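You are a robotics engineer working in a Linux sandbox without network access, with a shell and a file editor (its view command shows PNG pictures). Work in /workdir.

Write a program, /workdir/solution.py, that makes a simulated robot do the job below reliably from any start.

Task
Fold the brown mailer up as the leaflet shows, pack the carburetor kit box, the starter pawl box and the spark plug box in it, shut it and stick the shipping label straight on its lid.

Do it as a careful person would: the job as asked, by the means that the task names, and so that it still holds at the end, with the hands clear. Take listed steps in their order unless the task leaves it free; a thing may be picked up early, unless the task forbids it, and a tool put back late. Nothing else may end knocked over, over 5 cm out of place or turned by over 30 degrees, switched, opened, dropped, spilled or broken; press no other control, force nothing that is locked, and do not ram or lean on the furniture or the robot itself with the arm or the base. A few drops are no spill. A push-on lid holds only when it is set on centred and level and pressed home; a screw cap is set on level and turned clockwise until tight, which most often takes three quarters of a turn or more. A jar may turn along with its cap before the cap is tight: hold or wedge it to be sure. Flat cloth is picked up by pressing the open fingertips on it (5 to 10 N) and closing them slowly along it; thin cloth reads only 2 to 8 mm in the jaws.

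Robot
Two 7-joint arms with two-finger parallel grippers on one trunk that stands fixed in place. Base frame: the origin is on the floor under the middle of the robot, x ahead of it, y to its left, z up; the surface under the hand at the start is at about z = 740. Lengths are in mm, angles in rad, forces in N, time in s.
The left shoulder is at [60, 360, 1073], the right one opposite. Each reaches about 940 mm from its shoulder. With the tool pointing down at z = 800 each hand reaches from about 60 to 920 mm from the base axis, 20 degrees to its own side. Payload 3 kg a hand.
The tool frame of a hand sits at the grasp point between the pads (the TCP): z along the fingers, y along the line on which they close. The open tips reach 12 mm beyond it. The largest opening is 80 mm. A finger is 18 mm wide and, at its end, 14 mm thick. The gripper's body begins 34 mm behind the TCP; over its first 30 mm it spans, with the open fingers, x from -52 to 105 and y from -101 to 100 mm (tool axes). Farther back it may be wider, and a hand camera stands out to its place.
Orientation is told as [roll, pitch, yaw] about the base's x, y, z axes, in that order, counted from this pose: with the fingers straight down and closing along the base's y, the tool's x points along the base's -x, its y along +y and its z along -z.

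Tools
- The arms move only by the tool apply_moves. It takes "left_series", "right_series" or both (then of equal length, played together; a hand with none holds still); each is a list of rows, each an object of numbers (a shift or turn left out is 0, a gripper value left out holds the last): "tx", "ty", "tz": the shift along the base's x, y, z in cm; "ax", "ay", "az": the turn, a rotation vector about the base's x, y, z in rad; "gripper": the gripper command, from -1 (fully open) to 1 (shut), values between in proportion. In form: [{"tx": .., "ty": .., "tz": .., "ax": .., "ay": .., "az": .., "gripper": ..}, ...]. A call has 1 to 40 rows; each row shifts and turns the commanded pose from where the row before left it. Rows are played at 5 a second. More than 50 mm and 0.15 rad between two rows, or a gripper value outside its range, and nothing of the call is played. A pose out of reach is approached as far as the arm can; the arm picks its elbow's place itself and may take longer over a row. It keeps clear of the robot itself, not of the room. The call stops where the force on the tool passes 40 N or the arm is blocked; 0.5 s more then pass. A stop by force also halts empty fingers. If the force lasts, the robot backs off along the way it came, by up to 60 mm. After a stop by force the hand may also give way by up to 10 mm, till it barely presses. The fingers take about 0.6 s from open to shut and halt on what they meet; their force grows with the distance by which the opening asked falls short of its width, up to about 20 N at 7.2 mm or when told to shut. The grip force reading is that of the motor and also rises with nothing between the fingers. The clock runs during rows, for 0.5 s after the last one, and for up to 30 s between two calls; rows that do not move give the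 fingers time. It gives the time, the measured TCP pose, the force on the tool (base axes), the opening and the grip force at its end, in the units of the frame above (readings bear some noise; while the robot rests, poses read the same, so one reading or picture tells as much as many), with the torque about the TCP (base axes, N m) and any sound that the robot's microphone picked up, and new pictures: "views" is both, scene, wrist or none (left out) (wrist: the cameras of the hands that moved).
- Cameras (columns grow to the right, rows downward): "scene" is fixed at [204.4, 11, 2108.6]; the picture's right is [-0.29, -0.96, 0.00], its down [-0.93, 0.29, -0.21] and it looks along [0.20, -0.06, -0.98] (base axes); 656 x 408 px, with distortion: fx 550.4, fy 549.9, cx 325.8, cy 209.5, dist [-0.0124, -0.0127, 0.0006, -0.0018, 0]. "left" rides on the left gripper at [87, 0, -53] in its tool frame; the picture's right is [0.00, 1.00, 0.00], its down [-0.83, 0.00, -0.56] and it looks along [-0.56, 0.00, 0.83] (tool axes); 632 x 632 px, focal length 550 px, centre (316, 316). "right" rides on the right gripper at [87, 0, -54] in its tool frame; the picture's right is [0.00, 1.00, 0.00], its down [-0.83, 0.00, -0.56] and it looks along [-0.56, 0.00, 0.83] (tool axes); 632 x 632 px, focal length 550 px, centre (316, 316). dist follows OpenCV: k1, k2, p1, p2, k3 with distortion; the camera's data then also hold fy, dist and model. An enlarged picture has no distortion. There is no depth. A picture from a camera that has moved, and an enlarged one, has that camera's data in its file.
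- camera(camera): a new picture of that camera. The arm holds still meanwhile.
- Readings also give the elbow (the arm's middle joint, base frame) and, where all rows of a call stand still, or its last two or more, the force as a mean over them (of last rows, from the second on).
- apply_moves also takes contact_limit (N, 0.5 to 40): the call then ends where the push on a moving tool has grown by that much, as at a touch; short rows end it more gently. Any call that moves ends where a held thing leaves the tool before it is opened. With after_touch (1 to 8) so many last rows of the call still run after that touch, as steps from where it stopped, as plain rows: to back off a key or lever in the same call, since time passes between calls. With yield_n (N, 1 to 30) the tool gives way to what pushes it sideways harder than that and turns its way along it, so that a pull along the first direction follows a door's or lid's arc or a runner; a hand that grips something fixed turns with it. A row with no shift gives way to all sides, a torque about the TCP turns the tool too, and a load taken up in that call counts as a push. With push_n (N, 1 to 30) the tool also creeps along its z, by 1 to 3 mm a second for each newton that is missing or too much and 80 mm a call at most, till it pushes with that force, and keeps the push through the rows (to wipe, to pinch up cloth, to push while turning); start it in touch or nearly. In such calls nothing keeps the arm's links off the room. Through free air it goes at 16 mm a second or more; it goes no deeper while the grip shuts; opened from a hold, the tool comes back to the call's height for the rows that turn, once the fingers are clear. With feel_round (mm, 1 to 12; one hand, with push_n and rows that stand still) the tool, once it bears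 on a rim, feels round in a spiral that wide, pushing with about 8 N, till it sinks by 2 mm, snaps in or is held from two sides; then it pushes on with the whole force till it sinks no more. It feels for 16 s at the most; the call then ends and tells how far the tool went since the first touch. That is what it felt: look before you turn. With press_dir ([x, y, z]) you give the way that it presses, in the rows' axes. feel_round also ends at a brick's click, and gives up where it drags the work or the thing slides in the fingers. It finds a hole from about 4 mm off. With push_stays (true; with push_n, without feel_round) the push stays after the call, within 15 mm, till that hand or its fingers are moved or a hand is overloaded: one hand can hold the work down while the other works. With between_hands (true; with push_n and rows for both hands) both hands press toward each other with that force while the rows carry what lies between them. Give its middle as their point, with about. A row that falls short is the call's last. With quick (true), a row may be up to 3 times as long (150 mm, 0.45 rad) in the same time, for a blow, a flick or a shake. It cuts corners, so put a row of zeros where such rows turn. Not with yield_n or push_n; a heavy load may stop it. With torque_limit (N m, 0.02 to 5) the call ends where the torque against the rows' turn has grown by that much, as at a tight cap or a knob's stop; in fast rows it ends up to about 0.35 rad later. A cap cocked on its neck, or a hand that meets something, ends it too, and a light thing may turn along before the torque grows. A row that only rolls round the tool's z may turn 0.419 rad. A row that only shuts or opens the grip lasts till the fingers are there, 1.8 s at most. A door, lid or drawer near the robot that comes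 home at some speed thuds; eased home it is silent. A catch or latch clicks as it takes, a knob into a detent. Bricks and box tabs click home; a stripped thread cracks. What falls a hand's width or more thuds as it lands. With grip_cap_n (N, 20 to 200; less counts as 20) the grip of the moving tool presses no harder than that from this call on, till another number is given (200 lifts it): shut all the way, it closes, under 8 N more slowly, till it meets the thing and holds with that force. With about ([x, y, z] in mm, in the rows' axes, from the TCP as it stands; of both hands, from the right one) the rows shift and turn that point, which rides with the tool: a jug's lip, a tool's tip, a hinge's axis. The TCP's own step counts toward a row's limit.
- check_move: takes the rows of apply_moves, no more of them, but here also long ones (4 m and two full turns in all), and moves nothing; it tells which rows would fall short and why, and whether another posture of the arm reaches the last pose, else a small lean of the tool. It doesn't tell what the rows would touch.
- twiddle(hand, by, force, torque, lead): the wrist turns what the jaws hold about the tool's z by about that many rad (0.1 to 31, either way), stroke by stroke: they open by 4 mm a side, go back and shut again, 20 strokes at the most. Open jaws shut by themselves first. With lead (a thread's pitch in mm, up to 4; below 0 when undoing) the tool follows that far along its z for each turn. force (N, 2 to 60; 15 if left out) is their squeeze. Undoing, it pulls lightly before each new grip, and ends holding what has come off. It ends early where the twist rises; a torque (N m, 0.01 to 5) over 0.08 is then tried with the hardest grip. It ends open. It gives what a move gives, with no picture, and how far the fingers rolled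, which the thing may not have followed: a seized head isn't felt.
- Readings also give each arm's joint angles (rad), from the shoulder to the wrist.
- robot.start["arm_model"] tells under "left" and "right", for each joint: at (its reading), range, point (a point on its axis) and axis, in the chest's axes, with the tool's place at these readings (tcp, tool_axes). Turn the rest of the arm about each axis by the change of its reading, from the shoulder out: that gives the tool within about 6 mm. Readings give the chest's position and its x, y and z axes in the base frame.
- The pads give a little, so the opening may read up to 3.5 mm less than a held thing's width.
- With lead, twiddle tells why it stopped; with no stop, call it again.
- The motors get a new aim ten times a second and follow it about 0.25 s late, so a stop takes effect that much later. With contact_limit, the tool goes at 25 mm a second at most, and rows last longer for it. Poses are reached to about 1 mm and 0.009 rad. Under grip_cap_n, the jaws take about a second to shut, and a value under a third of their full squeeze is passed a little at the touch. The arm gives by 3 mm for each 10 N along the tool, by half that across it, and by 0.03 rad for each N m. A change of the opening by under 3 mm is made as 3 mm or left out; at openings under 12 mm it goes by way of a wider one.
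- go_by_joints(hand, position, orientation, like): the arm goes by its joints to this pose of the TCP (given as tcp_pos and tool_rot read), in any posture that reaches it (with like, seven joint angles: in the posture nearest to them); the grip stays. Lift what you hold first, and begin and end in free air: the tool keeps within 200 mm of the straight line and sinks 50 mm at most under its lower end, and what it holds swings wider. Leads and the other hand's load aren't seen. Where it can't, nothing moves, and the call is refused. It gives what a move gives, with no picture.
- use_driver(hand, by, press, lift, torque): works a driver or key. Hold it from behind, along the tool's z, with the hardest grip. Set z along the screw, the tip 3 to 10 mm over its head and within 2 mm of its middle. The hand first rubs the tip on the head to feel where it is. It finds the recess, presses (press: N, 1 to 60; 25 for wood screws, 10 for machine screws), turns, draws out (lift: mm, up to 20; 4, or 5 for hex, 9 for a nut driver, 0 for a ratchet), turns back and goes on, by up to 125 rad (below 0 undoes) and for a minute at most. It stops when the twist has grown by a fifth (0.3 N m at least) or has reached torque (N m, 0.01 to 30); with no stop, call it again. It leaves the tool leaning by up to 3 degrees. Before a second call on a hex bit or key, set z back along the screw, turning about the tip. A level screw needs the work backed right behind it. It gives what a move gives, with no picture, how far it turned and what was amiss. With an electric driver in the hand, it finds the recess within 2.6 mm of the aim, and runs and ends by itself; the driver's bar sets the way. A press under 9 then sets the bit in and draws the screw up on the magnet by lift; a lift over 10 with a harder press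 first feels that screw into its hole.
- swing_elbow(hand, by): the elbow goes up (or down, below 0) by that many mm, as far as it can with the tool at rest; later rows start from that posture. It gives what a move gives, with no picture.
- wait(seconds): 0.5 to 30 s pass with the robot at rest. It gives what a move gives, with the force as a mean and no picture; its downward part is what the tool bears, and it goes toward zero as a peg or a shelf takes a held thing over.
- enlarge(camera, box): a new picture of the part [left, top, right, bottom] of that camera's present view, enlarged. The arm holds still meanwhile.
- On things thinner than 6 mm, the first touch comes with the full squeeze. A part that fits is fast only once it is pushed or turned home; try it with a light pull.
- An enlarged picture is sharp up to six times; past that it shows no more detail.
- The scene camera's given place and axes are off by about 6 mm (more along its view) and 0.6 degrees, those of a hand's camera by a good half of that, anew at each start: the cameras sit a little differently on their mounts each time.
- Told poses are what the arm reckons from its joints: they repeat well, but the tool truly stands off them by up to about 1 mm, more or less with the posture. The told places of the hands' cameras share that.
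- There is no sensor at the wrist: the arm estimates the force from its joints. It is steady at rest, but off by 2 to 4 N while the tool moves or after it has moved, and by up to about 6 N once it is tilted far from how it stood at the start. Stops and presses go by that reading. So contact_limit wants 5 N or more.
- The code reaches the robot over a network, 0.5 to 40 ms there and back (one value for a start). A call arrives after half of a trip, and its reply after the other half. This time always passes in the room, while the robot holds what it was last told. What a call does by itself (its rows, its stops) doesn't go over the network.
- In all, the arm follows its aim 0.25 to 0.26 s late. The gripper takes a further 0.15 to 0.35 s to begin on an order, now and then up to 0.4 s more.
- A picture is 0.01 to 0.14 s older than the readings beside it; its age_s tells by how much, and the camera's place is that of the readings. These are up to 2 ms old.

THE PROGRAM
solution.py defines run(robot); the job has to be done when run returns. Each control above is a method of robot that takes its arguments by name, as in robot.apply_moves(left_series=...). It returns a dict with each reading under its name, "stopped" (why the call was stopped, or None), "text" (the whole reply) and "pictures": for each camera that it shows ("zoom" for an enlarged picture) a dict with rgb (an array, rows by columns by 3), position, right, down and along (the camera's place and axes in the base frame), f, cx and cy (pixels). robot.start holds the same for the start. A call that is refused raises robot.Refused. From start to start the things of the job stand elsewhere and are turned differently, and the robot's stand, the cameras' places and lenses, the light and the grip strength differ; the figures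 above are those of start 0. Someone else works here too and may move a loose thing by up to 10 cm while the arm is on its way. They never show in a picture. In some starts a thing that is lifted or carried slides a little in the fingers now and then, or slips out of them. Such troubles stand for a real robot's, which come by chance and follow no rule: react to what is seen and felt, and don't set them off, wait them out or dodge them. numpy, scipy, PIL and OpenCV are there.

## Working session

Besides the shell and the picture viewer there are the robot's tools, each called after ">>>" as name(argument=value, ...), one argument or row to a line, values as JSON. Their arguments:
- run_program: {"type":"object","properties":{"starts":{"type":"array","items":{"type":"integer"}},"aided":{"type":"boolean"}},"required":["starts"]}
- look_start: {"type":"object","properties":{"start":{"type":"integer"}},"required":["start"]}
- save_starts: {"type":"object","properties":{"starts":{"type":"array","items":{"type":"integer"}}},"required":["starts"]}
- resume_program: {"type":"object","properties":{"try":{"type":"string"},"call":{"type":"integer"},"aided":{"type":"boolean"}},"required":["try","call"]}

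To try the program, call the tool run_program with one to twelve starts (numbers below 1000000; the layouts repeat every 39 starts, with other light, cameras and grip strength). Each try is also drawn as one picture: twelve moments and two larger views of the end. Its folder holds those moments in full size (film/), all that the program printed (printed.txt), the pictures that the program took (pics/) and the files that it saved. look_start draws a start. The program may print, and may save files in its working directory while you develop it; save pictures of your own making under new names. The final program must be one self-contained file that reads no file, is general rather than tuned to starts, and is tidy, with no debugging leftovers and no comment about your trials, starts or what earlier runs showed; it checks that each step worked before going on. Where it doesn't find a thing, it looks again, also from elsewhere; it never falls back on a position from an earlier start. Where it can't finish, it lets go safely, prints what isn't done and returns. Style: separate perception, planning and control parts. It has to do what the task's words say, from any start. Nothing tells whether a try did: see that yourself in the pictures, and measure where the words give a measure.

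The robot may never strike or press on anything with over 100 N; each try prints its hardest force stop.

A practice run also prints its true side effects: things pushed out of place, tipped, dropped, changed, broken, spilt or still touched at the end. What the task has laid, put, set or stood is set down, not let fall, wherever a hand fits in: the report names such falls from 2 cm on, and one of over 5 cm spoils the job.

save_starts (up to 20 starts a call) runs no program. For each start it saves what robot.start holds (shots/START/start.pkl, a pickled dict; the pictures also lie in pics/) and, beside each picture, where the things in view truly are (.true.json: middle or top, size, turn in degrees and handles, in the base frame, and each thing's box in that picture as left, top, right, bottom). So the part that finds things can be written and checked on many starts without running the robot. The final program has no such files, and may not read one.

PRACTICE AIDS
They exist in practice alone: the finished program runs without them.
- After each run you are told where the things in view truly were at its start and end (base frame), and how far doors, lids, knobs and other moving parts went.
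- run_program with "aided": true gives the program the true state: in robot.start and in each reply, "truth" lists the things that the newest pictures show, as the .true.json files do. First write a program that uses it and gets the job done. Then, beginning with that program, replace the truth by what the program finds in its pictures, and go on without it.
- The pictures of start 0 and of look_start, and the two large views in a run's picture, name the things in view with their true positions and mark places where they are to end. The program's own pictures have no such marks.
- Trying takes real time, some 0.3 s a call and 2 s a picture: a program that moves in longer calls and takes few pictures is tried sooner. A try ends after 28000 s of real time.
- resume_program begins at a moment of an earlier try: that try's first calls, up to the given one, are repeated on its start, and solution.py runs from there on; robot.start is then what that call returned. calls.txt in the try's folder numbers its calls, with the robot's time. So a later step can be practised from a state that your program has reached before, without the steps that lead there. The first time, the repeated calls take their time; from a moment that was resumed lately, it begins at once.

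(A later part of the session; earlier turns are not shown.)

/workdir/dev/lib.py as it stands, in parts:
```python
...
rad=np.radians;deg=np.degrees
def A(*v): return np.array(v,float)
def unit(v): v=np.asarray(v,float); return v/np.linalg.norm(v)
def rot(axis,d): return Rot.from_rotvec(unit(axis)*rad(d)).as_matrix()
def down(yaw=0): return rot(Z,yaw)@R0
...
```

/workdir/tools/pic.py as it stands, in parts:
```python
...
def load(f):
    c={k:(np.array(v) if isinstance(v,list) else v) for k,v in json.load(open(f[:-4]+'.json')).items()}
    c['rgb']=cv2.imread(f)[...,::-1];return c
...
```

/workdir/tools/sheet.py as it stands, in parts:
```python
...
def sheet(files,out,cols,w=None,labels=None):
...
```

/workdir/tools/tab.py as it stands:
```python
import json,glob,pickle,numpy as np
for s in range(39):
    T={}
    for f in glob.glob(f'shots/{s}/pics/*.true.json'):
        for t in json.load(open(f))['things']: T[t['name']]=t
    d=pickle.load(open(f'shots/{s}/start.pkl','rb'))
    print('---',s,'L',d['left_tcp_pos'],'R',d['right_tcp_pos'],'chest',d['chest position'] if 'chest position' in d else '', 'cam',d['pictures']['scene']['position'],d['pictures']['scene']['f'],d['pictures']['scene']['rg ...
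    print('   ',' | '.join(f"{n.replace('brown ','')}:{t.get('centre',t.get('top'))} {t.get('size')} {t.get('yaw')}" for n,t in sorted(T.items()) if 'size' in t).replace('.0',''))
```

View /workdir/start0/pics/000_scene.png

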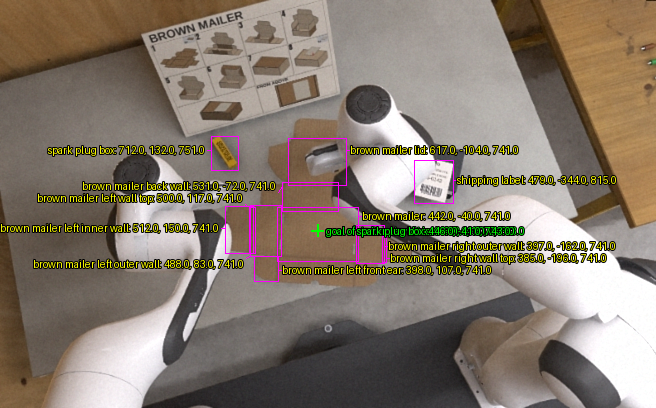

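```bash
cd /workdir; ls v | head -80; cat shots/24/pics/000_scene.true.json | python3 -c "
import json,sys
d=json.load(sys.stdin)
for t in (d if isinstance(d,list) else d.get('things',d)): print(t)
"; python3 tools/tab.py
```

```text
a.png
b.png
{'name': 'brown mailer', 'centre': [501.0, -9.0, 741.0], 'size': [196.0, 123.0, 3.0], 'yaw': -89.0, 'tilt': 0, 'foot_top_z': [740.0, 743.0], 'box': [272, 228, 355, 284]}
{'name': 'carburetor kit box', 'centre': [618.0, 336.0, 748.0], 'size': [75.0, 50.0, 17.0], 'yaw': 94.0, 'tilt': 0, 'foot_top_z': [740.0, 757.0], 'box': [152, 196, 185, 220]}
{'name': 'brown mailer inside', 'top': [505.0, -9.0, 743.0], 'size': [152.0, 96.0], 'yaw': -89.0}
{'name': 'starter pawl box', 'centre': [731.0, 319.0, 748.0], 'size': [60.0, 42.0, 17.0], 'yaw': 43.0, 'tilt': 0, 'foot_top_z': [740.0, 757.0], 'box': [162, 148, 193, 178]}
{'name': 'spark plug box', 'centre': [448.0, 355.0, 751.0], 'size': [88.0, 24.0, 22.0], 'yaw': -173.0, 'tilt': 0, 'foot_top_z': [740.0, 762.0], 'box': [148, 280, 162, 301]}
{'name': 'shipping label', 'centre': [490.0, -388.0, 815.0], 'size': [76.0, 100.0, 0.0], 'yaw': -67.0, 'tilt': 0, 'foot_top_z': [814.0, 816.0], 'box': [461, 227, 513, 282]}
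{'name': 'brown mailer right outer wall', 'centre': [504.0, -140.0, 741.0], 'moves': 'turns', 'axis': [-1.0, -0.02, 0.0], 'pivot': [503.0, -107.0, 741.0], 'now': 0.0, 'shut_open': [90.0, 0.0]}
{'name': 'brown mailer right back ear', 'centre': [596.0, -130.0, 741.0], 'handles': [[593.0, -152.0, 741.0]], 'moves': 'turns', 'axis': [-1.0, -0.02, 0.0], 'pivot': [598.0, -102.0, 741.0], 'now': 0.0, 'shut_open': [90.0, 0.0]}
{'name': 'brown mailer right wall top', 'centre': [505.0, -176.0, 741.0], 'moves': 'turns', 'axis': [-1.0, -0.02, 0.0], 'pivot': [504.0, -172.0, 741.0], 'now': 0.0, 'shut_open': [90.0, 0.0]}
{'name': 'brown mailer left inner wall', 'centre': [496.0, 193.0, 741.0], 'handles': [[496.0, 217.0, 741.0]], 'moves': 'turns', 'axis': [1.0, 0.02, 0.0], 'pivot': [497.0, 161.0, 741.0], 'now': 0.0, 'shut_open': [90.0, 0.0], 'box': [213, 234, 241, 284]}
{'name': 'brown mailer right inner wall', 'centre': [505.0, -211.0, 741.0], 'handles': [[506.0, -236.0, 741.0]], 'moves': 'turns', 'axis': [-1.0, -0.02, 0.0], 'pivot': [505.0, -179.0, 741.0], 'now': 0.0, 'shut_open': [90.0, 0.0]}
{'name': 'brown mailer back wall', 'centre': [595.0, -7.0, 741.0], 'moves': 'turns', 'axis': [0.02, -1.0, 0.0], 'pivot': [562.0, -8.0, 741.0], 'now': -0.0, 'shut_open': [90.0, 0.0], 'box': [272, 204, 354, 231]}
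{'name': 'brown mailer left wall top', 'centre': [497.0, 158.0, 741.0], 'moves': 'turns', 'axis': [1.0, 0.02, 0.0], 'pivot': [497.0, 154.0, 741.0], 'now': 0.0, 'shut_open': [90.0, 0.0], 'box': [241, 233, 244, 284]}
{'name': 'brown mailer right lid wing', 'centre': [691.0, -116.0, 741.0], 'handles': [[704.0, -140.0, 741.0]], 'moves': 'turns', 'axis': [-1.0, -0.02, 0.0], 'pivot': [688.0, -92.0, 741.0], 'now': 0.0, 'shut_open': [90.0, 0.0], 'box': [348, 157, 356, 175]}
{'name': 'brown mailer front wall', 'centre': [407.0, -11.0, 741.0], 'moves': 'turns', 'axis': [-0.02, 1.0, 0.0], 'pivot': [439.0, -11.0, 741.0], 'now': 0.0, 'shut_open': [90.0, 0.0], 'box': [273, 282, 351, 312]}
{'name': 'brown mailer left outer wall', 'centre': [498.0, 122.0, 741.0], 'moves': 'turns', 'axis': [1.0, 0.02, 0.0], 'pivot': [499.0, 89.0, 741.0], 'now': 0.0, 'shut_open': [90.0, 0.0], 'box': [244, 230, 272, 286]}
--- 0 L [503.3, 215.7, 1043.1] R [510.1, -141.8, 1051.6] chest [0.2, -0.0, 1073.0] cam [ 204.4   11.  2108.6] 550.4 (408, 656, 3) 550.5 (632, 632, 3)
    mailer:[442, -40, 741] [196, 123, 3] -110 | mailer inside:[446, -41, 743] [152, 96] -110 | carburetor kit box:[463, 248, 748] [75, 50, 17] 18 | shipping label:[479, -344, 815] [76, 100, 0] -121 | spark plug box:[712, 132, 751] [88, 24, 22] -163 | starter pawl box:[557, 313, 748] [60, 42, 17] 124
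--- 1 L [584.1, 297.9, 986.0] R [624.5, -170.3, 1024.1] chest [0.0, -0.0, 1073.1] cam [ 297.7  359.5 2112.7] 447.2 (408, 656, 3) 550.5 (632, 632, 3)
    mailer:[687, -22, 741] [196, 123, 3] 62 | mailer inside:[683, -20, 743] [152, 96] 62 | carburetor kit box:[590, 439, 748] [75, 50, 17] 159 | label feeder:[773, -339, 777] [120, 118, 75] -76 | shipping label:[741, -347, 815] [76, 100, 0] -76 | spark plug box:[602, 267, 751] [88, 24, 22] -7 | starter pawl box:[515, 347, 748] [60, 42, 17] -27
--- 2 L [519.0, 289.8, 1022.6] R [601.0, -154.7, 991.0] chest [0.1, 0.1, 1073.0] cam [ 254.2 -231.  1759.2] 497.8 (408, 656, 3) 550.5 (632, 632, 3)
    mailer:[526, -13, 741] [196, 123, 3] -68 | mailer inside:[530, -12, 743] [152, 96] -68 | carburetor kit box:[377, 276, 748] [75, 50, 17] -76 | label feeder:[717, -296, 777] [120, 118, 75] -122 | shipping label:[689, -279, 815] [76, 100, 0] -122 | spark plug box:[547, 339, 751] [88, 24, 22] -137 | starter pawl box:[704, 293, 748] [60, 42, 17] -164
--- 3 L [636.1, 286.0, 1010.3] R [588.0, -145.9, 1003.1] chest [-0.0, -0.2, 1073.3] cam [ 162.3  -55.5 2072.3] 550.4 (408, 656, 3) 550.5 (632, 632, 3)
    mailer:[554, -52, 741] [196, 123, 3] -67 | mailer inside:[557, -50, 743] [152, 96] -67 | carburetor kit box:[625, 364, 748] [75, 50, 17] -96 | shipping label:[758, -356, 815] [76, 100, 0] -105 | spark plug box:[735, 200, 751] [88, 24, 22] 134 | starter pawl box:[486, 293, 748] [60, 42, 17] 87
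--- 4 L [318.8, 690.1, 1022.6] R [619.7, -122.1, 994.8] chest [-0.1, 0.1, 1072.9] cam [ 165.5  -13.2 2237.6] 550.4 (408, 656, 3) 550.5 (632, 632, 3)
    mailer:[527, -19, 741] [196, 123, 3] -82 | mailer inside:[531, -18, 743] [152, 96] -82 | carburetor kit box:[735, 322, 748] [75, 50, 17] 6 | label feeder:[681, -314, 777] [120, 118, 75] -79 | shipping label:[649, -320, 815] [76, 100, 0] -79 | spark plug box:[610, 330, 751] [88, 24, 22] 49 | starter pawl box:[795, 413, 748] [60, 42, 17] 101
--- 5 L [460.1, 230.1, 1066.7] R [556.8, -271.9, 1054.6] chest [0.1, -0.1, 1072.9] cam [ 187.2   50.6 2104.4] 550.4 (408, 656, 3) 550.5 (632, 632, 3)
    mailer:[611, -67, 741] [196, 123, 3] 170 | mailer inside:[610, -71, 743] [152, 96] 170 | carburetor kit box:[511, 129, 748] [75, 50, 17] 5 | label feeder:[549, -474, 777] [120, 118, 75] -116 | shipping label:[519, -459, 815] [76, 100, 0] -116 | spark plug box:[632, 219, 751] [88, 24, 22] 133 | starter pawl box:[731, 233, 748] [60, 42, 17] -130
--- 6 L [607.8, 214.9, 1066.1] R [493.3, -194.9, 1051.8] chest [0.0, 0.0, 1072.9] cam [ 230.1   33.9 1794.6] 409.4 (408, 656, 3) 550.5 (632, 632, 3)
    mailer:[579, -132, 741] [196, 123, 3] -13 | mailer inside:[580, -128, 743] [152, 96] -13 | carburetor kit box:[520, 338, 748] [75, 50, 17] -90 | shipping label:[572, -432, 815] [76, 100, 0] -82 | spark plug box:[461, 201, 751] [88, 24, 22] -142 | starter pawl box:[645, 252, 748] [60, 42, 17] 162
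--- 7 L [559.1, 345.2, 1050.3] R [676.4, -110.3, 1017.4] chest [0.0, 0.0, 1073.2] cam [ 482.3  -33.8 1842.5] 466.0 (408, 656, 3) 550.5 (632, 632, 3)
    mailer:[558, 72, 741] [196, 123, 3] -112 | mailer inside:[561, 70, 743] [152, 96] -112 | carburetor kit box:[698, 345, 748] [75, 50, 17] 102 | label feeder:[706, -328, 777] [120, 118, 75] -69 | shipping label:[675, -340, 815] [76, 100, 0] -69 | spark plug box:[476, 302, 751] [88, 24, 22] -22 | starter pawl box:[808, 236, 748] [60, 42, 17] -64
--- 8 L [589.8, 324.4, 1059.4] R [649.0, -232.7, 1006.7] chest [0.1, -0.0, 1073.2] cam [ 312.4  -27.1 1805.3] 398.2 (408, 656, 3) 550.5 (632, 632, 3)
    mailer:[558, -87, 741] [196, 123, 3] -73 | mailer inside:[562, -86, 743] [152, 96] -73 | carburetor kit box:[618, 181, 748] [75, 50, 17] -97 | label feeder:[604, -424, 777] [120, 118, 75] -117 | shipping label:[575, -408, 815] [76, 100, 0] -117 | spark plug box:[520, 208, 751] [88, 24, 22] 6 | starter pawl box:[656, 312, 748] [60, 42, 17] 4
--- 9 L [533.4, 200.0, 1034.4] R [492.4, -284.2, 989.7] chest [0.0, -0.1, 1072.9] cam [ 249.7 -253.8 1822.1] 373.9 (408, 656, 3) 550.5 (632, 632, 3)
    mailer:[519, -101, 741] [196, 123, 3] -123 | mailer inside:[522, -104, 743] [152, 96] -123 | carburetor kit box:[599, 283, 748] [75, 50, 17] 43 | label feeder:[537, -523, 777] [120, 118, 75] -97 | shipping label:[504, -519, 815] [76, 100, 0] -97 | spark plug box:[621, 164, 751] [88, 24, 22] -99 | starter pawl box:[711, 253, 748] [60, 42, 17] 40
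--- 10 L [522.0, 297.3, 1025.4] R [485.6, -183.8, 1075.8] chest [0.1, 0.1, 1073.0] cam [  99.1  -10.5 2115.1] 550.4 (408, 656, 3) 550.5 (632, 632, 3)
    mailer:[557, -47, 741] [196, 123, 3] -100 | mailer inside:[560, -48, 743] [152, 96] -100 | carburetor kit box:[740, 204, 748] [75, 50, 17] 148 | label feeder:[538, -360, 777] [120, 118, 75] -82 | shipping label:[505, -364, 815] [76, 100, 0] -82 | spark plug box:[433, 263, 751] [88, 24, 22] -138 | starter pawl box:[800, 320, 748] [60, 42, 17] 99
--- 11 L [586.7, 321.0, 999.4] R [612.5, -235.1, 1074.0] chest [0.0, 0.0, 1073.0] cam [ 174.6  -53.7 2103.3] 550.4 (408, 656, 3) 550.5 (632, 632, 3)
    mailer:[588, -44, 741] [196, 123, 3] -125 | mailer inside:[591, -47, 743] [152, 96] -125 | carburetor kit box:[530, 236, 748] [75, 50, 17] 60 | label feeder:[610, -390, 777] [120, 118, 75] -113 | shipping label:[580, -378, 815] [76, 100, 0] -113 | spark plug box:[797, 186, 751] [88, 24, 22] -50 | starter pawl box:[767, 310, 748] [60, 42, 17] 52
--- 12 L [600.9, 250.0, 1022.0] R [590.5, -258.4, 988.1] chest [0.1, -0.1, 1073.1] cam [ 190.5 -244.5 2172.6] 550.4 (408, 656, 3) 550.5 (632, 632, 3)
    mailer:[460, -23, 741] [196, 123, 3] -148 | mailer inside:[462, -26, 743] [152, 96] -148 | carburetor kit box:[380, 204, 748] [75, 50, 17] 30 | label feeder:[511, -514, 777] [120, 118, 75] -120 | shipping label:[482, -497, 815] [76, 100, 0] -120 | spark plug box:[595, 301, 751] [88, 24, 22] 22 | starter pawl box:[573, 221, 748] [60, 42, 17] 8
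--- 13 L [452.9, 307.6, 1012.8] R [540.3, -127.9, 1017.4] chest [-0.1, 0.2, 1073.0] cam [ 329.2   44.  1835. ] 427.4 (408, 656, 3) 550.5 (632, 632, 3)
    mailer:[557, -17, 741] [196, 123, 3] -91 | mailer inside:[561, -18, 743] [152, 96] -91 | carburetor kit box:[653, 317, 748] [75, 50, 17] 100 | shipping label:[652, -371, 815] [76, 100, 0] -95 | spark plug box:[541, 386, 751] [88, 24, 22] 116 | starter pawl box:[776, 419, 748] [60, 42, 17] -11
--- 14 L [508.7, 209.8, 1026.3] R [602.6, -155.8, 985.4] chest [0.1, -0.1, 1073.3] cam [ 369.6  123.2 1863.4] 399.0 (408, 656, 3) 550.5 (632, 632, 3)
    mailer:[474, -78, 741] [196, 123, 3] -84 | mailer inside:[478, -78, 743] [152, 96] -84 | carburetor kit box:[547, 418, 748] [75, 50, 17] 133 | shipping label:[474, -442, 815] [76, 100, 0] -66 | spark plug box:[547, 274, 751] [88, 24, 22] -97 | starter pawl box:[354, 226, 748] [60, 42, 17] -28
--- 15 L [497.8, 288.3, 1005.2] R [614.4, -275.8, 1038.9] chest [-0.1, 0.1, 1073.1] cam [ 519.8 -139.  1829.1] 468.3 (408, 656, 3) 550.5 (632, 632, 3)
    mailer:[524, -38, 741] [196, 123, 3] -119 | mailer inside:[528, -40, 743] [152, 96] -119 | carburetor kit box:[787, 64, 748] [75, 50, 17] 119 | label feeder:[775, -398, 777] [120, 118, 75] -94 | shipping label:[742, -396, 815] [76, 100, 0] -94 | spark plug box:[556, 339, 751] [88, 24, 22] -76 | starter pawl box:[665, 243, 748] [60, 42, 17] 161
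--- 16 L [557.9, 373.3, 1026.3] R [505.7, -146.8, 1007.9] chest [-0.0, -0.0, 1073.0] cam [ 197.7 -207.6 2141.4] 550.4 (408, 656, 3) 550.5 (632, 632, 3)
    mailer:[519, 3, 741] [196, 123, 3] -112 | mailer inside:[523, 2, 743] [152, 96] -112 | carburetor kit box:[525, 413, 748] [75, 50, 17] 77 | shipping label:[636, -370, 815] [76, 100, 0] -89 | spark plug box:[495, 275, 751] [88, 24, 22] -175 | starter pawl box:[667, 393, 748] [60, 42, 17] -5
--- 17 L [520.3, 270.5, 1034.1] R [640.0, -185.3, 1011.5] chest [-0.0, -0.0, 1073.0] cam [ 312.5 -116.6 1767. ] 456.6 (408, 656, 3) 550.5 (632, 632, 3)
    mailer:[450, 6, 741] [196, 123, 3] -80 | mailer inside:[454, 7, 743] [152, 96] -80 | carburetor kit box:[663, 330, 748] [75, 50, 17] 49 | label feeder:[624, -350, 777] [120, 118, 75] -88 | shipping label:[591, -351, 815] [76, 100, 0] -88 | spark plug box:[602, 218, 751] [88, 24, 22] 174 | starter pawl box:[462, 294, 748] [60, 42, 17] -96
--- 18 L [548.5, 258.5, 1047.0] R [550.9, -153.9, 1020.3] chest [-0.1, 0.1, 1073.0] cam [ 214.5  -54.9 1778.5] 510.0 (408, 656, 3) 550.5 (632, 632, 3)
    mailer:[537, -107, 741] [196, 123, 3] -37 | mailer inside:[539, -104, 743] [152, 96] -37 | carburetor kit box:[529, 342, 748] [75, 50, 17] 90 | shipping label:[615, -408, 815] [76, 100, 0] -76 | spark plug box:[759, 314, 751] [88, 24, 22] -97 | starter pawl box:[507, 242, 748] [60, 42, 17] 178
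--- 19 L [452.6, 348.0, 1017.5] R [576.9, -167.6, 1018.4] chest [0.1, -0.1, 1073.0] cam [ 511.9  275.9 1781.8] 348.8 (408, 656, 3) 550.5 (632, 632, 3)
    mailer:[637, 59, 741] [196, 123, 3] -178 | mailer inside:[637, 55, 743] [152, 96] -178 | carburetor kit box:[640, 311, 748] [75, 50, 17] 56 | label feeder:[701, -390, 777] [120, 118, 75] -90 | shipping label:[668, -390, 815] [76, 100, 0] -90 | spark plug box:[531, 309, 751] [88, 24, 22] -118 | starter pawl box:[740, 338, 748] [60, 42, 17] -146
--- 20 L [475.8, 487.7, 1041.9] R [478.6, -77.1, 981.1] chest [-0.0, -0.0, 1072.9] cam [ 393.1  163.7 1770.8] 313.7 (408, 656, 3) 550.5 (632, 632, 3)
    mailer:[434, 145, 741] [196, 123, 3] -105 | mailer inside:[437, 144, 743] [152, 96] -105 | carburetor kit box:[737, 305, 748] [75, 50, 17] -99 | label feeder:[632, -210, 777] [120, 118, 75] -107 | shipping label:[601, -200, 815] [76, 100, 0] -107 | spark plug box:[675, 422, 751] [88, 24, 22] 109 | starter pawl box:[616, 315, 748] [60, 42, 17] -134
--- 21 L [610.1, 318.9, 1070.2] R [577.1, -310.0, 999.4] chest [0.2, 0.0, 1072.9] cam [ 155.  -376.  2147.7] 461.5 (408, 656, 3) 550.5 (632, 632, 3)
    mailer:[423, -77, 741] [196, 123, 3] -65 | mailer inside:[427, -76, 743] [152, 96] -65 | carburetor kit box:[664, 252, 748] [75, 50, 17] -169 | label feeder:[524, -513, 777] [120, 118, 75] -56 | leaflet:[897, -156, 873] [420, 193, 265] -89 | shipping label:[496, -531, 815] [76, 100, 0] -56 | spark plug box:[501, 315, 751] [88, 24, 22] 167 | starter pawl box:[468, 179, 748] [60, 42, 17] -171
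--- 22 L [588.5, 283.0, 1022.5] R [515.3, -291.7, 1043.4] chest [0.1, 0.1, 1073.0] cam [ 451.4  -61.9 1861.8] 435.5 (408, 656, 3) 550.5 (632, 632, 3)
    mailer:[530, -169, 741] [196, 123, 3] 38 | mailer inside:[527, -166, 743] [152, 96] 38 | carburetor kit box:[676, 322, 748] [75, 50, 17] -117 | label feeder:[574, -445, 777] [120, 118, 75] -115 | shipping label:[544, -431, 815] [76, 100, 0] -115 | spark plug box:[551, 250, 751] [88, 24, 22] -30 | starter pawl box:[690, 228, 748] [60, 42, 17] -179
--- 23 L [418.3, 300.0, 992.1] R [579.6, 5.2, 981.6] chest [0.0, 0.1, 1072.8] cam [ 394.1  157.9 1834.1] 355.2 (408, 656, 3) 550.5 (632, 632, 3)
    mailer:[491, 164, 741] [196, 123, 3] -129 | mailer inside:[494, 162, 743] [152, 96] -129 | carburetor kit box:[652, 446, 748] [75, 50, 17] 95 | shipping label:[683, -301, 815] [76, 100, 0] -75 | spark plug box:[489, 458, 751] [88, 24, 22] -135 | starter pawl box:[757, 246, 748] [60, 42, 17] 75
--- 24 L [440.7, 318.6, 987.4] R [532.6, -111.7, 1009.0] chest [-0.0, 0.1, 1073.0] cam [ 338.5  -37.5 1889.1] 491.2 (408, 656, 3) 550.5 (632, 632, 3)
    mailer:[501, -9, 741] [196, 123, 3] -89 | mailer inside:[505, -9, 743] [152, 96] -89 | carburetor kit box:[618, 336, 748] [75, 50, 17] 94 | shipping label:[490, -388, 815] [76, 100, 0] -67 | spark plug box:[448, 355, 751] [88, 24, 22] -173 | starter pawl box:[731, 319, 748] [60, 42, 17] 43
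--- 25 L [595.6, 314.8, 1011.8] R [581.5, -296.6, 1074.1] chest [-0.0, 0.0, 1073.1] cam [ 400.1   51.9 1767.5] 366.1 (408, 656, 3) 550.5 (632, 632, 3)
    mailer:[660, -82, 741] [196, 123, 3] 132 | mailer inside:[657, -85, 743] [152, 96] 132 | carburetor kit box:[531, 203, 748] [75, 50, 17] 73 | label feeder:[788, -390, 777] [120, 118, 75] -86 | shipping label:[755, -392, 815] [76, 100, 0] -86 | spark plug box:[639, 298, 751] [88, 24, 22] 1 | starter pawl box:[887, 227, 748] [60, 42, 17] -118
--- 26 L [587.9, 319.5, 1062.8] R [615.2, -287.7, 1014.5] chest [-0.1, -0.1, 1073.1] cam [ 430.1   19.4 1821.3] 375.0 (408, 656, 3) 550.5 (632, 632, 3)
    mailer:[639, -15, 741] [196, 123, 3] 161 | mailer inside:[638, -18, 743] [152, 96] 161 | carburetor kit box:[710, 325, 748] [75, 50, 17] -53 | label feeder:[693, -455, 777] [120, 118, 75] -68 | shipping label:[663, -467, 815] [76, 100, 0] -68 | spark plug box:[557, 227, 751] [88, 24, 22] 59 | starter pawl box:[764, 128, 748] [60, 42, 17] -27
--- 27 L [545.6, 389.5, 993.3] R [553.3, -142.4, 977.2] chest [-0.1, 0.1, 1072.9] cam [ 407.8   39.8 1822.7] 466.9 (408, 656, 3) 550.5 (632, 632, 3)
    mailer:[517, 25, 741] [196, 123, 3] -79 | mailer inside:[521, 26, 743] [152, 96] -79 | carburetor kit box:[511, 428, 748] [75, 50, 17] -155 | label feeder:[638, -295, 777] [120, 118, 75] -98 | shipping label:[605, -290, 815] [76, 100, 0] -98 | spark plug box:[540, 308, 751] [88, 24, 22] -6 | starter pawl box:[645, 450, 748] [60, 42, 17] -67
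--- 28 L [553.7, 208.7, 990.4] R [490.7, -241.5, 1014.3] chest [0.0, -0.0, 1073.1] cam [ 340.4  -96.6 1825.1] 464.7 (408, 656, 3) 550.5 (632, 632, 3)
    mailer:[409, -90, 741] [196, 123, 3] -58 | mailer inside:[413, -88, 743] [152, 96] -58 | carburetor kit box:[474, 225, 748] [75, 50, 17] -7 | label feeder:[672, -300, 777] [120, 118, 75] -65 | shipping label:[642, -314, 815] [76, 100, 0] -65 | spark plug box:[317, 254, 751] [88, 24, 22] 19 | starter pawl box:[635, 179, 748] [60, 42, 17] 12
--- 29 L [481.4, 227.5, 1017.3] R [502.0, -125.9, 1053.2] chest [0.1, -0.2, 1073.1] cam [ 252.6   29.4 1791.2] 463.3 (408, 656, 3) 550.5 (632, 632, 3)
    mailer:[511, -1, 741] [196, 123, 3] -73 | mailer inside:[514, 0, 743] [152, 96] -73 | carburetor kit box:[646, 254, 748] [75, 50, 17] -103 | shipping label:[747, -375, 815] [76, 100, 0] -95 | spark plug box:[737, 286, 751] [88, 24, 22] 134 | starter pawl box:[502, 421, 748] [60, 42, 17] -153
--- 30 L [415.6, 375.9, 982.4] R [482.0, -56.9, 1027.0] chest [-0.1, -0.0, 1073.1] cam [ 190.9  129.  1784.2] 477.9 (408, 656, 3) 550.5 (632, 632, 3)
    mailer:[447, 84, 741] [196, 123, 3] -118 | mailer inside:[450, 82, 743] [152, 96] -118 | carburetor kit box:[735, 277, 748] [75, 50, 17] -174 | shipping label:[554, -380, 815] [76, 100, 0] -101 | spark plug box:[622, 430, 751] [88, 24, 22] -88 | starter pawl box:[686, 375, 748] [60, 42, 17] -116
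--- 31 L [533.9, 311.6, 1072.6] R [519.7, -135.7, 1069.2] chest [-0.0, 0.0, 1072.9] cam [ 133.5  123.3 2141.1] 550.4 (408, 656, 3) 550.5 (632, 632, 3)
    mailer:[376, 17, 741] [196, 123, 3] -116 | mailer inside:[379, 15, 743] [152, 96] -116 | carburetor kit box:[582, 348, 748] [75, 50, 17] 59 | label feeder:[648, -315, 777] [120, 118, 75] -63 | shipping label:[618, -330, 815] [76, 100, 0] -63 | spark plug box:[341, 285, 751] [88, 24, 22] 128 | starter pawl box:[641, 169, 748] [60, 42, 17] -104
--- 32 L [566.2, 221.8, 1022.5] R [543.3, -137.5, 1066.1] chest [0.0, -0.1, 1073.0] cam [ 228.2  206.4 1815.1] 426.5 (408, 656, 3) 550.5 (632, 632, 3)
    mailer:[478, -109, 741] [196, 123, 3] -91 | mailer inside:[482, -109, 743] [152, 96] -91 | carburetor kit box:[755, 308, 748] [75, 50, 17] 87 | shipping label:[465, -416, 815] [76, 100, 0] -90 | spark plug box:[504, 284, 751] [88, 24, 22] 21 | starter pawl box:[594, 364, 748] [60, 42, 17] 164
--- 33 L [490.8, 321.3, 994.8] R [616.1, -160.8, 1026.1] chest [0.0, -0.1, 1072.8] cam [ 306.3  -74.1 1783.2] 416.0 (408, 656, 3) 550.5 (632, 632, 3)
    mailer:[414, 19, 741] [196, 123, 3] -86 | mailer inside:[418, 19, 743] [152, 96] -86 | carburetor kit box:[529, 443, 748] [75, 50, 17] 151 | label feeder:[642, -296, 777] [120, 118, 75] -103 | shipping label:[610, -288, 815] [76, 100, 0] -103 | spark plug box:[537, 279, 751] [88, 24, 22] 146 | starter pawl box:[678, 344, 748] [60, 42, 17] 5
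--- 34 L [449.7, 247.0, 1079.7] R [647.6, -213.7, 982.5] chest [-0.0, 0.1, 1072.8] cam [ 353.2  -55.4 1847.6] 468.1 (408, 656, 3) 550.5 (632, 632, 3)
    mailer:[599, -60, 741] [196, 123, 3] -6 | mailer inside:[600, -56, 743] [152, 96] -6 | carburetor kit box:[755, 323, 748] [75, 50, 17] 114 | label feeder:[780, -335, 777] [120, 118, 75] -66 | shipping label:[750, -348, 815] [76, 100, 0] -66 | spark plug box:[489, 385, 751] [88, 24, 22] 85 | starter pawl box:[722, 426, 748] [60, 42, 17] -25
--- 35 L [575.1, 383.8, 1003.5] R [645.0, -266.3, 1065.8] chest [0.1, 0.0, 1072.9] cam [ 513.3 -295.3 1746.4] 389.9 (408, 656, 3) 550.5 (632, 632, 3)
    mailer:[560, -1, 741] [196, 123, 3] -102 | carburetor kit box:[829, 172, 748] [75, 50, 17] 40 | label feeder:[816, -348, 777] [120, 118, 75] -95 | shipping label:[783, -345, 815] [76, 100, 0] -95 | spark plug box:[756, 230, 751] [88, 24, 22] -89 | starter pawl box:[673, 381, 748] [60, 42, 17] 161
--- 36 L [503.3, 233.1, 1016.3] R [479.0, -209.7, 1039.6] chest [0.1, -0.1, 1072.9] cam [ 411.8  261.2 1785.5] 529.2 (408, 656, 3) 550.5 (632, 632, 3)
    mailer:[578, -88, 741] [196, 123, 3] -140 | mailer inside:[580, -91, 743] [152, 96] -140 | carburetor kit box:[442, 269, 748] [75, 50, 17] -79 | label feeder:[518, -375, 777] [120, 118, 75] -84 | shipping label:[485, -378, 815] [76, 100, 0] -84 | spark plug box:[674, 173, 751] [88, 24, 22] 75 | starter pawl box:[618, 289, 748] [60, 42, 17] 5
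--- 37 L [491.8, 310.2, 1036.8] R [657.3, -209.2, 1006.6] chest [-0.1, 0.1, 1072.8] cam [ 421.2 -250.  1832.5] 318.1 (408, 656, 3) 550.5 (632, 632, 3)
    mailer:[569, 15, 741] [196, 123, 3] -71 | mailer inside:[573, 17, 743] [152, 96] -71 | carburetor kit box:[714, 279, 748] [75, 50, 17] -138 | label feeder:[602, -427, 777] [120, 118, 75] -99 | shipping label:[569, -423, 815] [76, 100, 0] -99 | spark plug box:[552, 336, 751] [88, 24, 22] 36 | starter pawl box:[836, 331, 748] [60, 42, 17] -138
--- 38 L [496.5, 138.8, 1009.0] R [636.7, -267.5, 984.7] chest [0.0, 0.0, 1073.1] cam [ 280.8 -192.9 1782.2] 445.5 (408, 656, 3) 550.5 (632, 632, 3)
    mailer:[481, -133, 741] [196, 123, 3] -74 | mailer inside:[485, -132, 743] [152, 96] -74 | carburetor kit box:[701, 228, 748] [75, 50, 17] -26 | label feeder:[623, -473, 777] [120, 118, 75] -76 | shipping label:[591, -481, 815] [76, 100, 0] -76 | spark plug box:[492, 196, 751] [88, 24, 22] 110 | starter pawl box:[708, 114, 748] [60, 42, 17] 23
```

```bash
cd /workdir; ls runs/002_start1 runs/002_start1/pics runs/004_start4/pics runs/005_start4/pics; python3 - <<'E'
import pickle
s=pickle.load(open('shots/24/start.pkl','rb'))
print(s.keys())
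import json
print(json.dumps(s['arm_model'],default=lambda a:a.tolist()))
print(s['text'])
E
```

```text
runs/002_start1:
pics

runs/002_start1/pics:
000_left.json
000_left.png
000_right.json
000_right.png
000_scene.json
000_scene.png

runs/004_start4/pics:
000_left.json
000_left.png
000_right.json
000_right.png
000_scene.json
000_scene.png
001_scene.json
001_scene.png
002_zoom.json
002_zoom.png
003_zoom.json
003_zoom.png
004_zoom.json
004_zoom.png
005_zoom.json
005_zoom.png
006_zoom.json
006_zoom.png
007_zoom.json
007_zoom.png
008_zoom.json
008_zoom.png

runs/005_start4/pics:
000_left.json
000_left.png
000_right.json
000_right.png
000_scene.json
000_scene.png
002_right.json
002_right.png
004_zoom.json
004_zoom.png
005_zoom.json
005_zoom.png
006_zoom.json
006_zoom.png
007_zoom.json
007_zoom.png
011_left.json
011_left.png
011_scene.json
011_scene.png
012_right.json
012_right.png
012_scene.json
012_scene.png
013_left.json
013_left.png
dict_keys(['stopped', 'text', 'clock', 'left_tcp_pos', 'left_tool_rot', 'left_wrist_force', 'left_wrist_torque', 'left_grip_width', 'left_grasp_force', 'left_joint angles', 'left_elbow', 'right_tcp_pos', 'right_tool_rot', 'right_wrist_force', 'right_wrist_torque', 'right_grip_width', 'right_grasp_force', 'right_joint angles', 'right_elbow', 'chest position', 'chest axes', 'pictures', 'arm_model'])
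{"left": {"at": [0.03508, -0.38327, 0.07645, 2.70666, 0.04032, 0.81786, 0.08011], "range": [[-2.86234, 2.86234], [-1.72788, 1.72788], [-2.86234, 2.86234], [0.10472, 3.03687], [-2.86234, 2.86234], [-0.57596, 3.12414], [-3.64774, 2.07694]], "point": [[60.0, 360.0, 0.0], [60.0, 360.0, 0.0], [-58.1, 364.1, 293.1], [17.9, 355.2, 323.8], [353.1, 325.4, 121.4], [353.1, 325.4, 121.4], [440.8, 318.4, 14.3]], "axis": [[0.0, 0.0, -1.0], [0.035, 0.9994, 0.0], [0.3738, -0.0131, -0.9274], [0.1056, 0.994, 0.0285], [-0.7273, 0.0576, 0.6839], [0.0782, 0.9969, -0.0009], [0.0003, 0.0008, 1.0]], "slides": [false, false, false, false, false, false, false], "tcp": [440.8, 318.3, -85.7], "tool_axes": [[-1.0, -0.0018, 0.0003], [-0.0018, 1.0, -0.0008], [-0.0003, -0.0008, -1.0]]}, "right": {"at": [0.40719, 0.03072, 0.07679, 2.19964, -0.00349, 0.91193, 0.4866], "range": [[-2.86234, 2.86234], [-1.72788, 1.72788], [-2.86234, 2.86234], [0.10472, 3.03687], [-2.86234, 2.86234], [-0.57596, 3.12414], [-3.64774, 2.07694]], "point": [[60.0, -360.0, 0.0], [60.0, -360.0, 0.0], [68.9, -356.2, 315.9], [141.9, -317.8, 313.3], [455.1, -152.7, 143.2], [455.1, -152.7, 143.2], [532.8, -111.7, 36.2]], "axis": [[0.0, 0.0, 1.0], [-0.396, 0.9183, 0.0], [0.0282, 0.0122, 0.9995], [-0.4653, 0.8852, 0.0024], [0.6989, 0.369, -0.6127], [-0.4672, 0.8842, -0.0004], [-0.0004, -0.0006, -1.0]], "slides": [false, false, false, false, false, false, false], "tcp": [532.8, -111.7, -63.8], "tool_axes": [[-1.0, 0.0005, 0.0004], [0.0005, 1.0, -0.0006], [-0.0004, -0.0006, -1.0]]}}
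clock: 0.0
left_tcp_pos: [440.7, 318.6, 987.4]
left_tool_rot: [0.0, 0.0, 0.002]
left_wrist_force: [0.0, 0.0, 0.0]
left_wrist_torque: [0.0, 0.0, 0.0]
left_grip_width: 79.9
left_grasp_force: 0.1
left_joint angles: [0.035, -0.384, 0.077, 2.707, 0.04, 0.819, 0.08]
left_elbow: [17.9, 354.8, 1396.8]
right_tcp_pos: [532.6, -111.7, 1009.0]
right_tool_rot: [0.0, 0.0, 0.0]
right_wrist_force: [0.0, 0.0, 0.0]
right_wrist_torque: [0.0, 0.0, 0.0]
right_grip_width: 79.9
right_grasp_force: 0.1
right_joint angles: [0.407, 0.031, 0.077, 2.199, -0.003, 0.913, 0.487]
right_elbow: [142.1, -317.9, 1386.0]
chest position: [-0.0, 0.1, 1073.0]
chest axes: [[1.0, 0.0004, 0.0], [-0.0004, 1.0, 0.0], [0.0, 0.0, 1.0]]
```

```bash
cd /workdir; python3 tools/sheet.py v/a.png 4 400 runs/004_start4/pics/00[1-8]*.png; cat tools/sheet.py tools/pic.py
```

```text
import sys,cv2,numpy as np
def sheet(files,out,cols,w=None,labels=None):
    ims=[cv2.imread(f) if isinstance(f,str) else f for f in files]
    if w: ims=[cv2.resize(i,(w,int(i.shape[0]*w/i.shape[1])),interpolation=cv2.INTER_AREA) for i in ims]
    H=max(i.shape[0] for i in ims);W=max(i.shape[1] for i in ims)
    rows=(len(ims)+cols-1)//cols
    S=np.zeros((rows*H,cols*W,3),np.uint8)
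    for k,i in enumerate(ims):
        i=i.copy()
        if labels: cv2.putText(i,str(labels[k]),(4,18),0,0.6,(0,255,255),2)
        S[k//cols*H:k//cols*H+i.shape[0],k%cols*W:k%cols*W+i.shape[1]]=i
    cv2.imwrite(out,S)
if __name__=='__main__':
    out=sys.argv[1];cols=int(sys.argv[2]);w=int(sys.argv[3]);fs=sys.argv[4:]
    sheet(fs,out,cols,w or None,[f.split('/')[-1][:-4] for f in fs])
import sys,json,cv2,numpy as np
sys.path.insert(0,'/workdir/dev')
from lib import *
def load(f):
    c={k:(np.array(v) if isinstance(v,list) else v) for k,v in json.load(open(f[:-4]+'.json')).items()}
    c['rgb']=cv2.imread(f)[...,::-1];return c
def rectify(c,o,ex,ey,xr,yr,s):
    u,v=np.meshgrid(np.arange(xr[0],xr[1],1/s),np.arange(yr[1],yr[0],-1/s))
    P=o+u[...,None]*ex+v[...,None]*ey
    q=project(c,P).astype(np.float32)
    return cv2.remap(np.ascontiguousarray(c['rgb'][...,::-1]),q[...,0]-.5,q[...,1]-.5,cv2.INTER_CUBIC)
```

View /workdir/v/a.png

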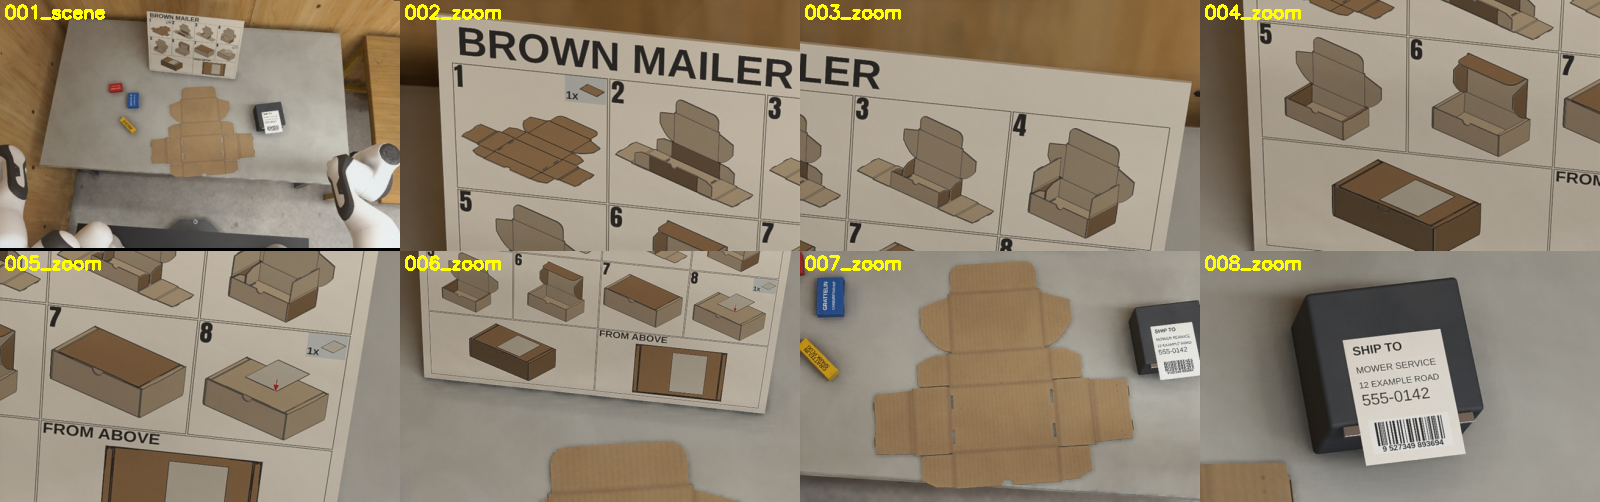

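```bash
cd /workdir; cat > dev/geo.py <<'E'
"""offline geometry: hands, blank, clearance, drawing"""
import numpy as np,cv2,itertools
from scipy.spatial import ConvexHull
from lib import *
def box(x,y,z): return np.array(list(itertools.product(x,y,z)),float)
def cyl(r,z,c=(0,0)): a=np.linspace(0,2*np.pi,12,endpoint=False);return np.array([[c[0]+r*np.cos(t),c[1]+r*np.sin(t),q] for t in a for q in z])
def hand(w):
    H={}
    for s,n in((1,'f+'),(-1,'f-')):
        H[n]=box((-9,9),(s*w/2,s*(w/2+13.3)),(-5,12.2))
        H[n+'u']=np.r_[box((-9,9),(s*(w/2+2),s*(w/2+14)),(-5,)),box((-10.5,10.5),(s*(w/2+2),s*(w/2+26)),(-22,-34))]
    H['body']=box((-20,20),(-102,102),(-108,-34))
    H['cam']=box((72,108),(-20,20),(-83,-50))
    H['stalk']=np.r_[box((20,30),(-10,10),(-100,-84)),box((72,),(-10,10),(-83,-62))]
    H['blk']=box((-52,-20),(-17,17),(-84,-46))
    H['l7']=cyl(46,(-108,-260))
    return H
def place(H,p,R): return {k:v@R.T+p for k,v in H.items()}
T=1.4
def mirror(P,s): return [(s*u,v) for u,v in P]
def panels():
    """name: (parent, hinge point (u,v), axis (u,v), outline)"""
    P={'base':(None,(0,0),(1,0),[(-98,-61.5),(98,-61.5),(98,61.5),(-98,61.5)]),
       'front':('base',(0,-61.7),(-1,0),[(-95.3,-126.3),(95.3,-126.3),(95.3,-62),(-95.3,-62)]),
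       'back':('base',(0,61.7),(1,0),[(-95.3,62),(95.3,62),(95.3,126.5),(-95.3,126.5)]),
       'lid':('back',(0,126.5),(1,0),[(-87.5,126.5),(87.5,126.5),(87.5,245.5),(-87.5,245.5)]),
       'tuck':('lid',(0,245.5),(1,0),[(-82.3,245.5),(82.3,245.5),(82.3,284),(76.4,298),(62.3,304),(-62.3,304),(-76.4,298),(-82.3,284)])}
    for s,n in((1,'R'),(-1,'L')):
        ax=(0,-s)
        ear=[(95.3,64.5),(152,64.5),(152,108),(128,122),(95.3,124)]
        P['fear'+n]=('front',(s*95.3,0),ax,[(s*u,-v) for u,v in ear])
        P['bear'+n]=('back',(s*95.3,0),ax,mirror(ear,s))
        P['outer'+n]=('base',(s*99,0),ax,mirror([(99,-62.8),(164,-62.8),(164,62.8),(99,62.8)],s))
        P['top'+n]=('outer'+n,(s*164,0),ax,mirror([(164,-60),(170.5,-60),(170.5,60),(164,60)],s))
        P['inner'+n]=('top'+n,(s*170.5,0),ax,mirror([(170.5,-58.5),(232.3,-55.7),(235,-44),(235,44),(232.3,55.7),(170.5,58.5)],s))
        P['wing'+n]=('lid',(s*87.5,0),ax,mirror([(87.5,129.5),(101,133),(115,142),(127,155),(142.3,180),(142.3,219),(87.5,239)],s))
    return P
PAN=panels()
def frames(ang):
    Fm={}
    for n,(par,h,ax,_) in PAN.items():
        if par is None: Fm[n]=(np.eye(3),np.zeros(3));continue
        a=ang.get(n,ang.get(n[:-1],0));Rp,tp=Fm[par];R=rot((*ax,0),a);h=A(*h,T)
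        Fm[n]=(Rp@R,Rp@(h-R@h)+tp)
    return Fm
def blank(ang):
    Fm=frames(ang)
    return {n:np.array([(u,v,z) for u,v in PAN[n][3] for z in(0,2*T)])@Fm[n][0].T+Fm[n][1] for n in PAN}
_c={}
def edges(V):
    h=ConvexHull(V);E=set()
    for i,s in enumerate(h.simplices):
        for j,nb in enumerate(h.neighbors[i]):
            if abs(h.equations[i,:3]@h.equations[nb,:3])<.9999: E.add(tuple(sorted(np.delete(s,j))))
    return h.equations,list(E)
def dist(Va,Vb):
    """separating-axis lower bound of the distance (negative: depth)"""
    (qa,ea),(qb,eb)=edges(Va),edges(Vb)
    da=np.array([Va[i]-Va[j] for i,j in ea]);db=np.array([Vb[i]-Vb[j] for i,j in eb])
    C=np.cross(da[:,None],db[None]).reshape(-1,3);n=np.linalg.norm(C,axis=1);C=C[n>1e-6]/n[n>1e-6,None]
    N=np.r_[qa[:,:3],qb[:,:3],C];a=Va@N.T;b=Vb@N.T
    return np.maximum(a.min(0)-b.max(0),b.min(0)-a.max(0)).max()
def near(Sa,Sb,lim=10):
    out=[]
    for a,Va in Sa.items():
        for b,Vb in Sb.items():
            if np.maximum(Va.min(0)-Vb.max(0),Vb.min(0)-Va.max(0)).max()>lim: continue
            d=dist(Va,Vb)
            if d<lim: out.append((round(float(d),1),a,b))
    return sorted(out)
def low(S): k=min(S,key=lambda k:S[k][:,2].min());return round(float(S[k][:,2].min()),1),k
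def draw(sets,az=30,el=30,s=1.1,size=(520,440),c=(0,40,60)):
    """sets: [(dict of hulls, bgr)], view from azimuth az (0: from -v), elevation el"""
    e=A(np.sin(rad(az))*np.cos(rad(el)),-np.cos(rad(az))*np.cos(rad(el)),np.sin(rad(el)));r=A(np.cos(rad(az)),np.sin(rad(az)),0);u=np.cross(e,r)
    W,Hh=size;img=np.full((Hh,W,3),255,np.uint8);zb=np.full((Hh,W),-1e9);gx,gy=np.meshgrid(np.arange(W),np.arange(Hh))
    for S,col in sets:
        for V in S.values():
            h=ConvexHull(V);Q=np.c_[W/2+s*(V-c)@r,Hh/2-s*(V-c)@u,(V-c)@e]
            for t,q in zip(h.simplices,h.equations):
                if q[:3]@e<=1e-3: continue
                m=np.zeros((Hh,W),np.uint8);cv2.fillConvexPoly(m,np.round(Q[t,:2]*16).astype(np.int32),1,8,4)
                k=np.linalg.lstsq(np.c_[Q[t,:2],np.ones(3)],Q[t,2],rcond=None)[0];z=np.clip(k[0]*gx+k[1]*gy+k[2],Q[t,2].min(),Q[t,2].max());m=(m>0)&(z>zb)
                zb[m]=z[m];img[m]=np.array(col)*(.6+.4*q[:3]@unit(A(.3,-.5,.8)))
    g=np.maximum(abs(cv2.Sobel(zb.clip(-500),-1,1,0)),abs(cv2.Sobel(zb.clip(-500),-1,0,1)));img[g>40]//=2
    return img
CARD=(110,170,220);LC=(240,180,160);RC=(170,240,170)
E
cd dev; python3 - <<'E'
from geo import *
import sys;sys.path.insert(0,'../tools');from sheet import sheet
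B=blank(dict(front=90,back=90,fear=90,bear=90,outerL=90,topL=90,innerL=90,outerR=70,topR=20,innerR=20,wing=40,tuck=30))
L=place(hand(10),A(-95,0,45),down(90))
sheet([draw([(B,CARD),(L,LC)],a,30) for a in(20,100)],'../v/a.png',2)
print(near(L,B))
E
cat ../runs/016_start24/calls.txt | head -40; pip list 2>/dev/null
```

```text
[(-9.7, 'blk', 'wingL'), (-6.5, 'l7', 'tuck'), (-4.3, 'l7', 'wingL'), (-0.4, 'f+', 'outerL'), (1.1, 'f-', 'innerL'), (1.6, 'f+u', 'outerL'), (3.0, 'f+u', 'topL'), (3.1, 'f-u', 'innerL'), (3.3, 'f+', 'bearL'), (3.3, 'f+', 'fearL'), (3.9, 'f-', 'bearL'), (3.9, 'f-', 'fearL'), (4.5, 'f-u', 'topL'), (5.3, 'f+u', 'bearL'), (5.3, 'f+u', 'fearL'), (5.4, 'body', 'wingL'), (5.9, 'f-u', 'bearL'), (5.9, 'f-u', 'fearL'), (6.1, 'f+', 'innerL'), (7.6, 'f-', 'outerL'), (8.1, 'f+u', 'innerL'), (8.3, 'blk', 'lid'), (9.6, 'f-u', 'outerL')]
1 3.0 s apply_moves
2 3.9 s apply_moves
3 4.8 s apply_moves
4 7.4 s apply_moves
5 8.3 s apply_moves
6 11.8 s apply_moves
7 13.0 s apply_moves
8 15.3 s apply_moves
9 17.0 s apply_moves
10 18.5 s apply_moves
11 19.9 s apply_moves
12 19.9 s camera
13 21.2 s apply_moves
14 21.2 s camera
15 22.6 s apply_moves
16 22.6 s camera
17 24.0 s apply_moves
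18 24.0 s camera
19 25.3 s apply_moves
20 25.4 s camera
21 27.7 s apply_moves
22 27.7 s camera
```

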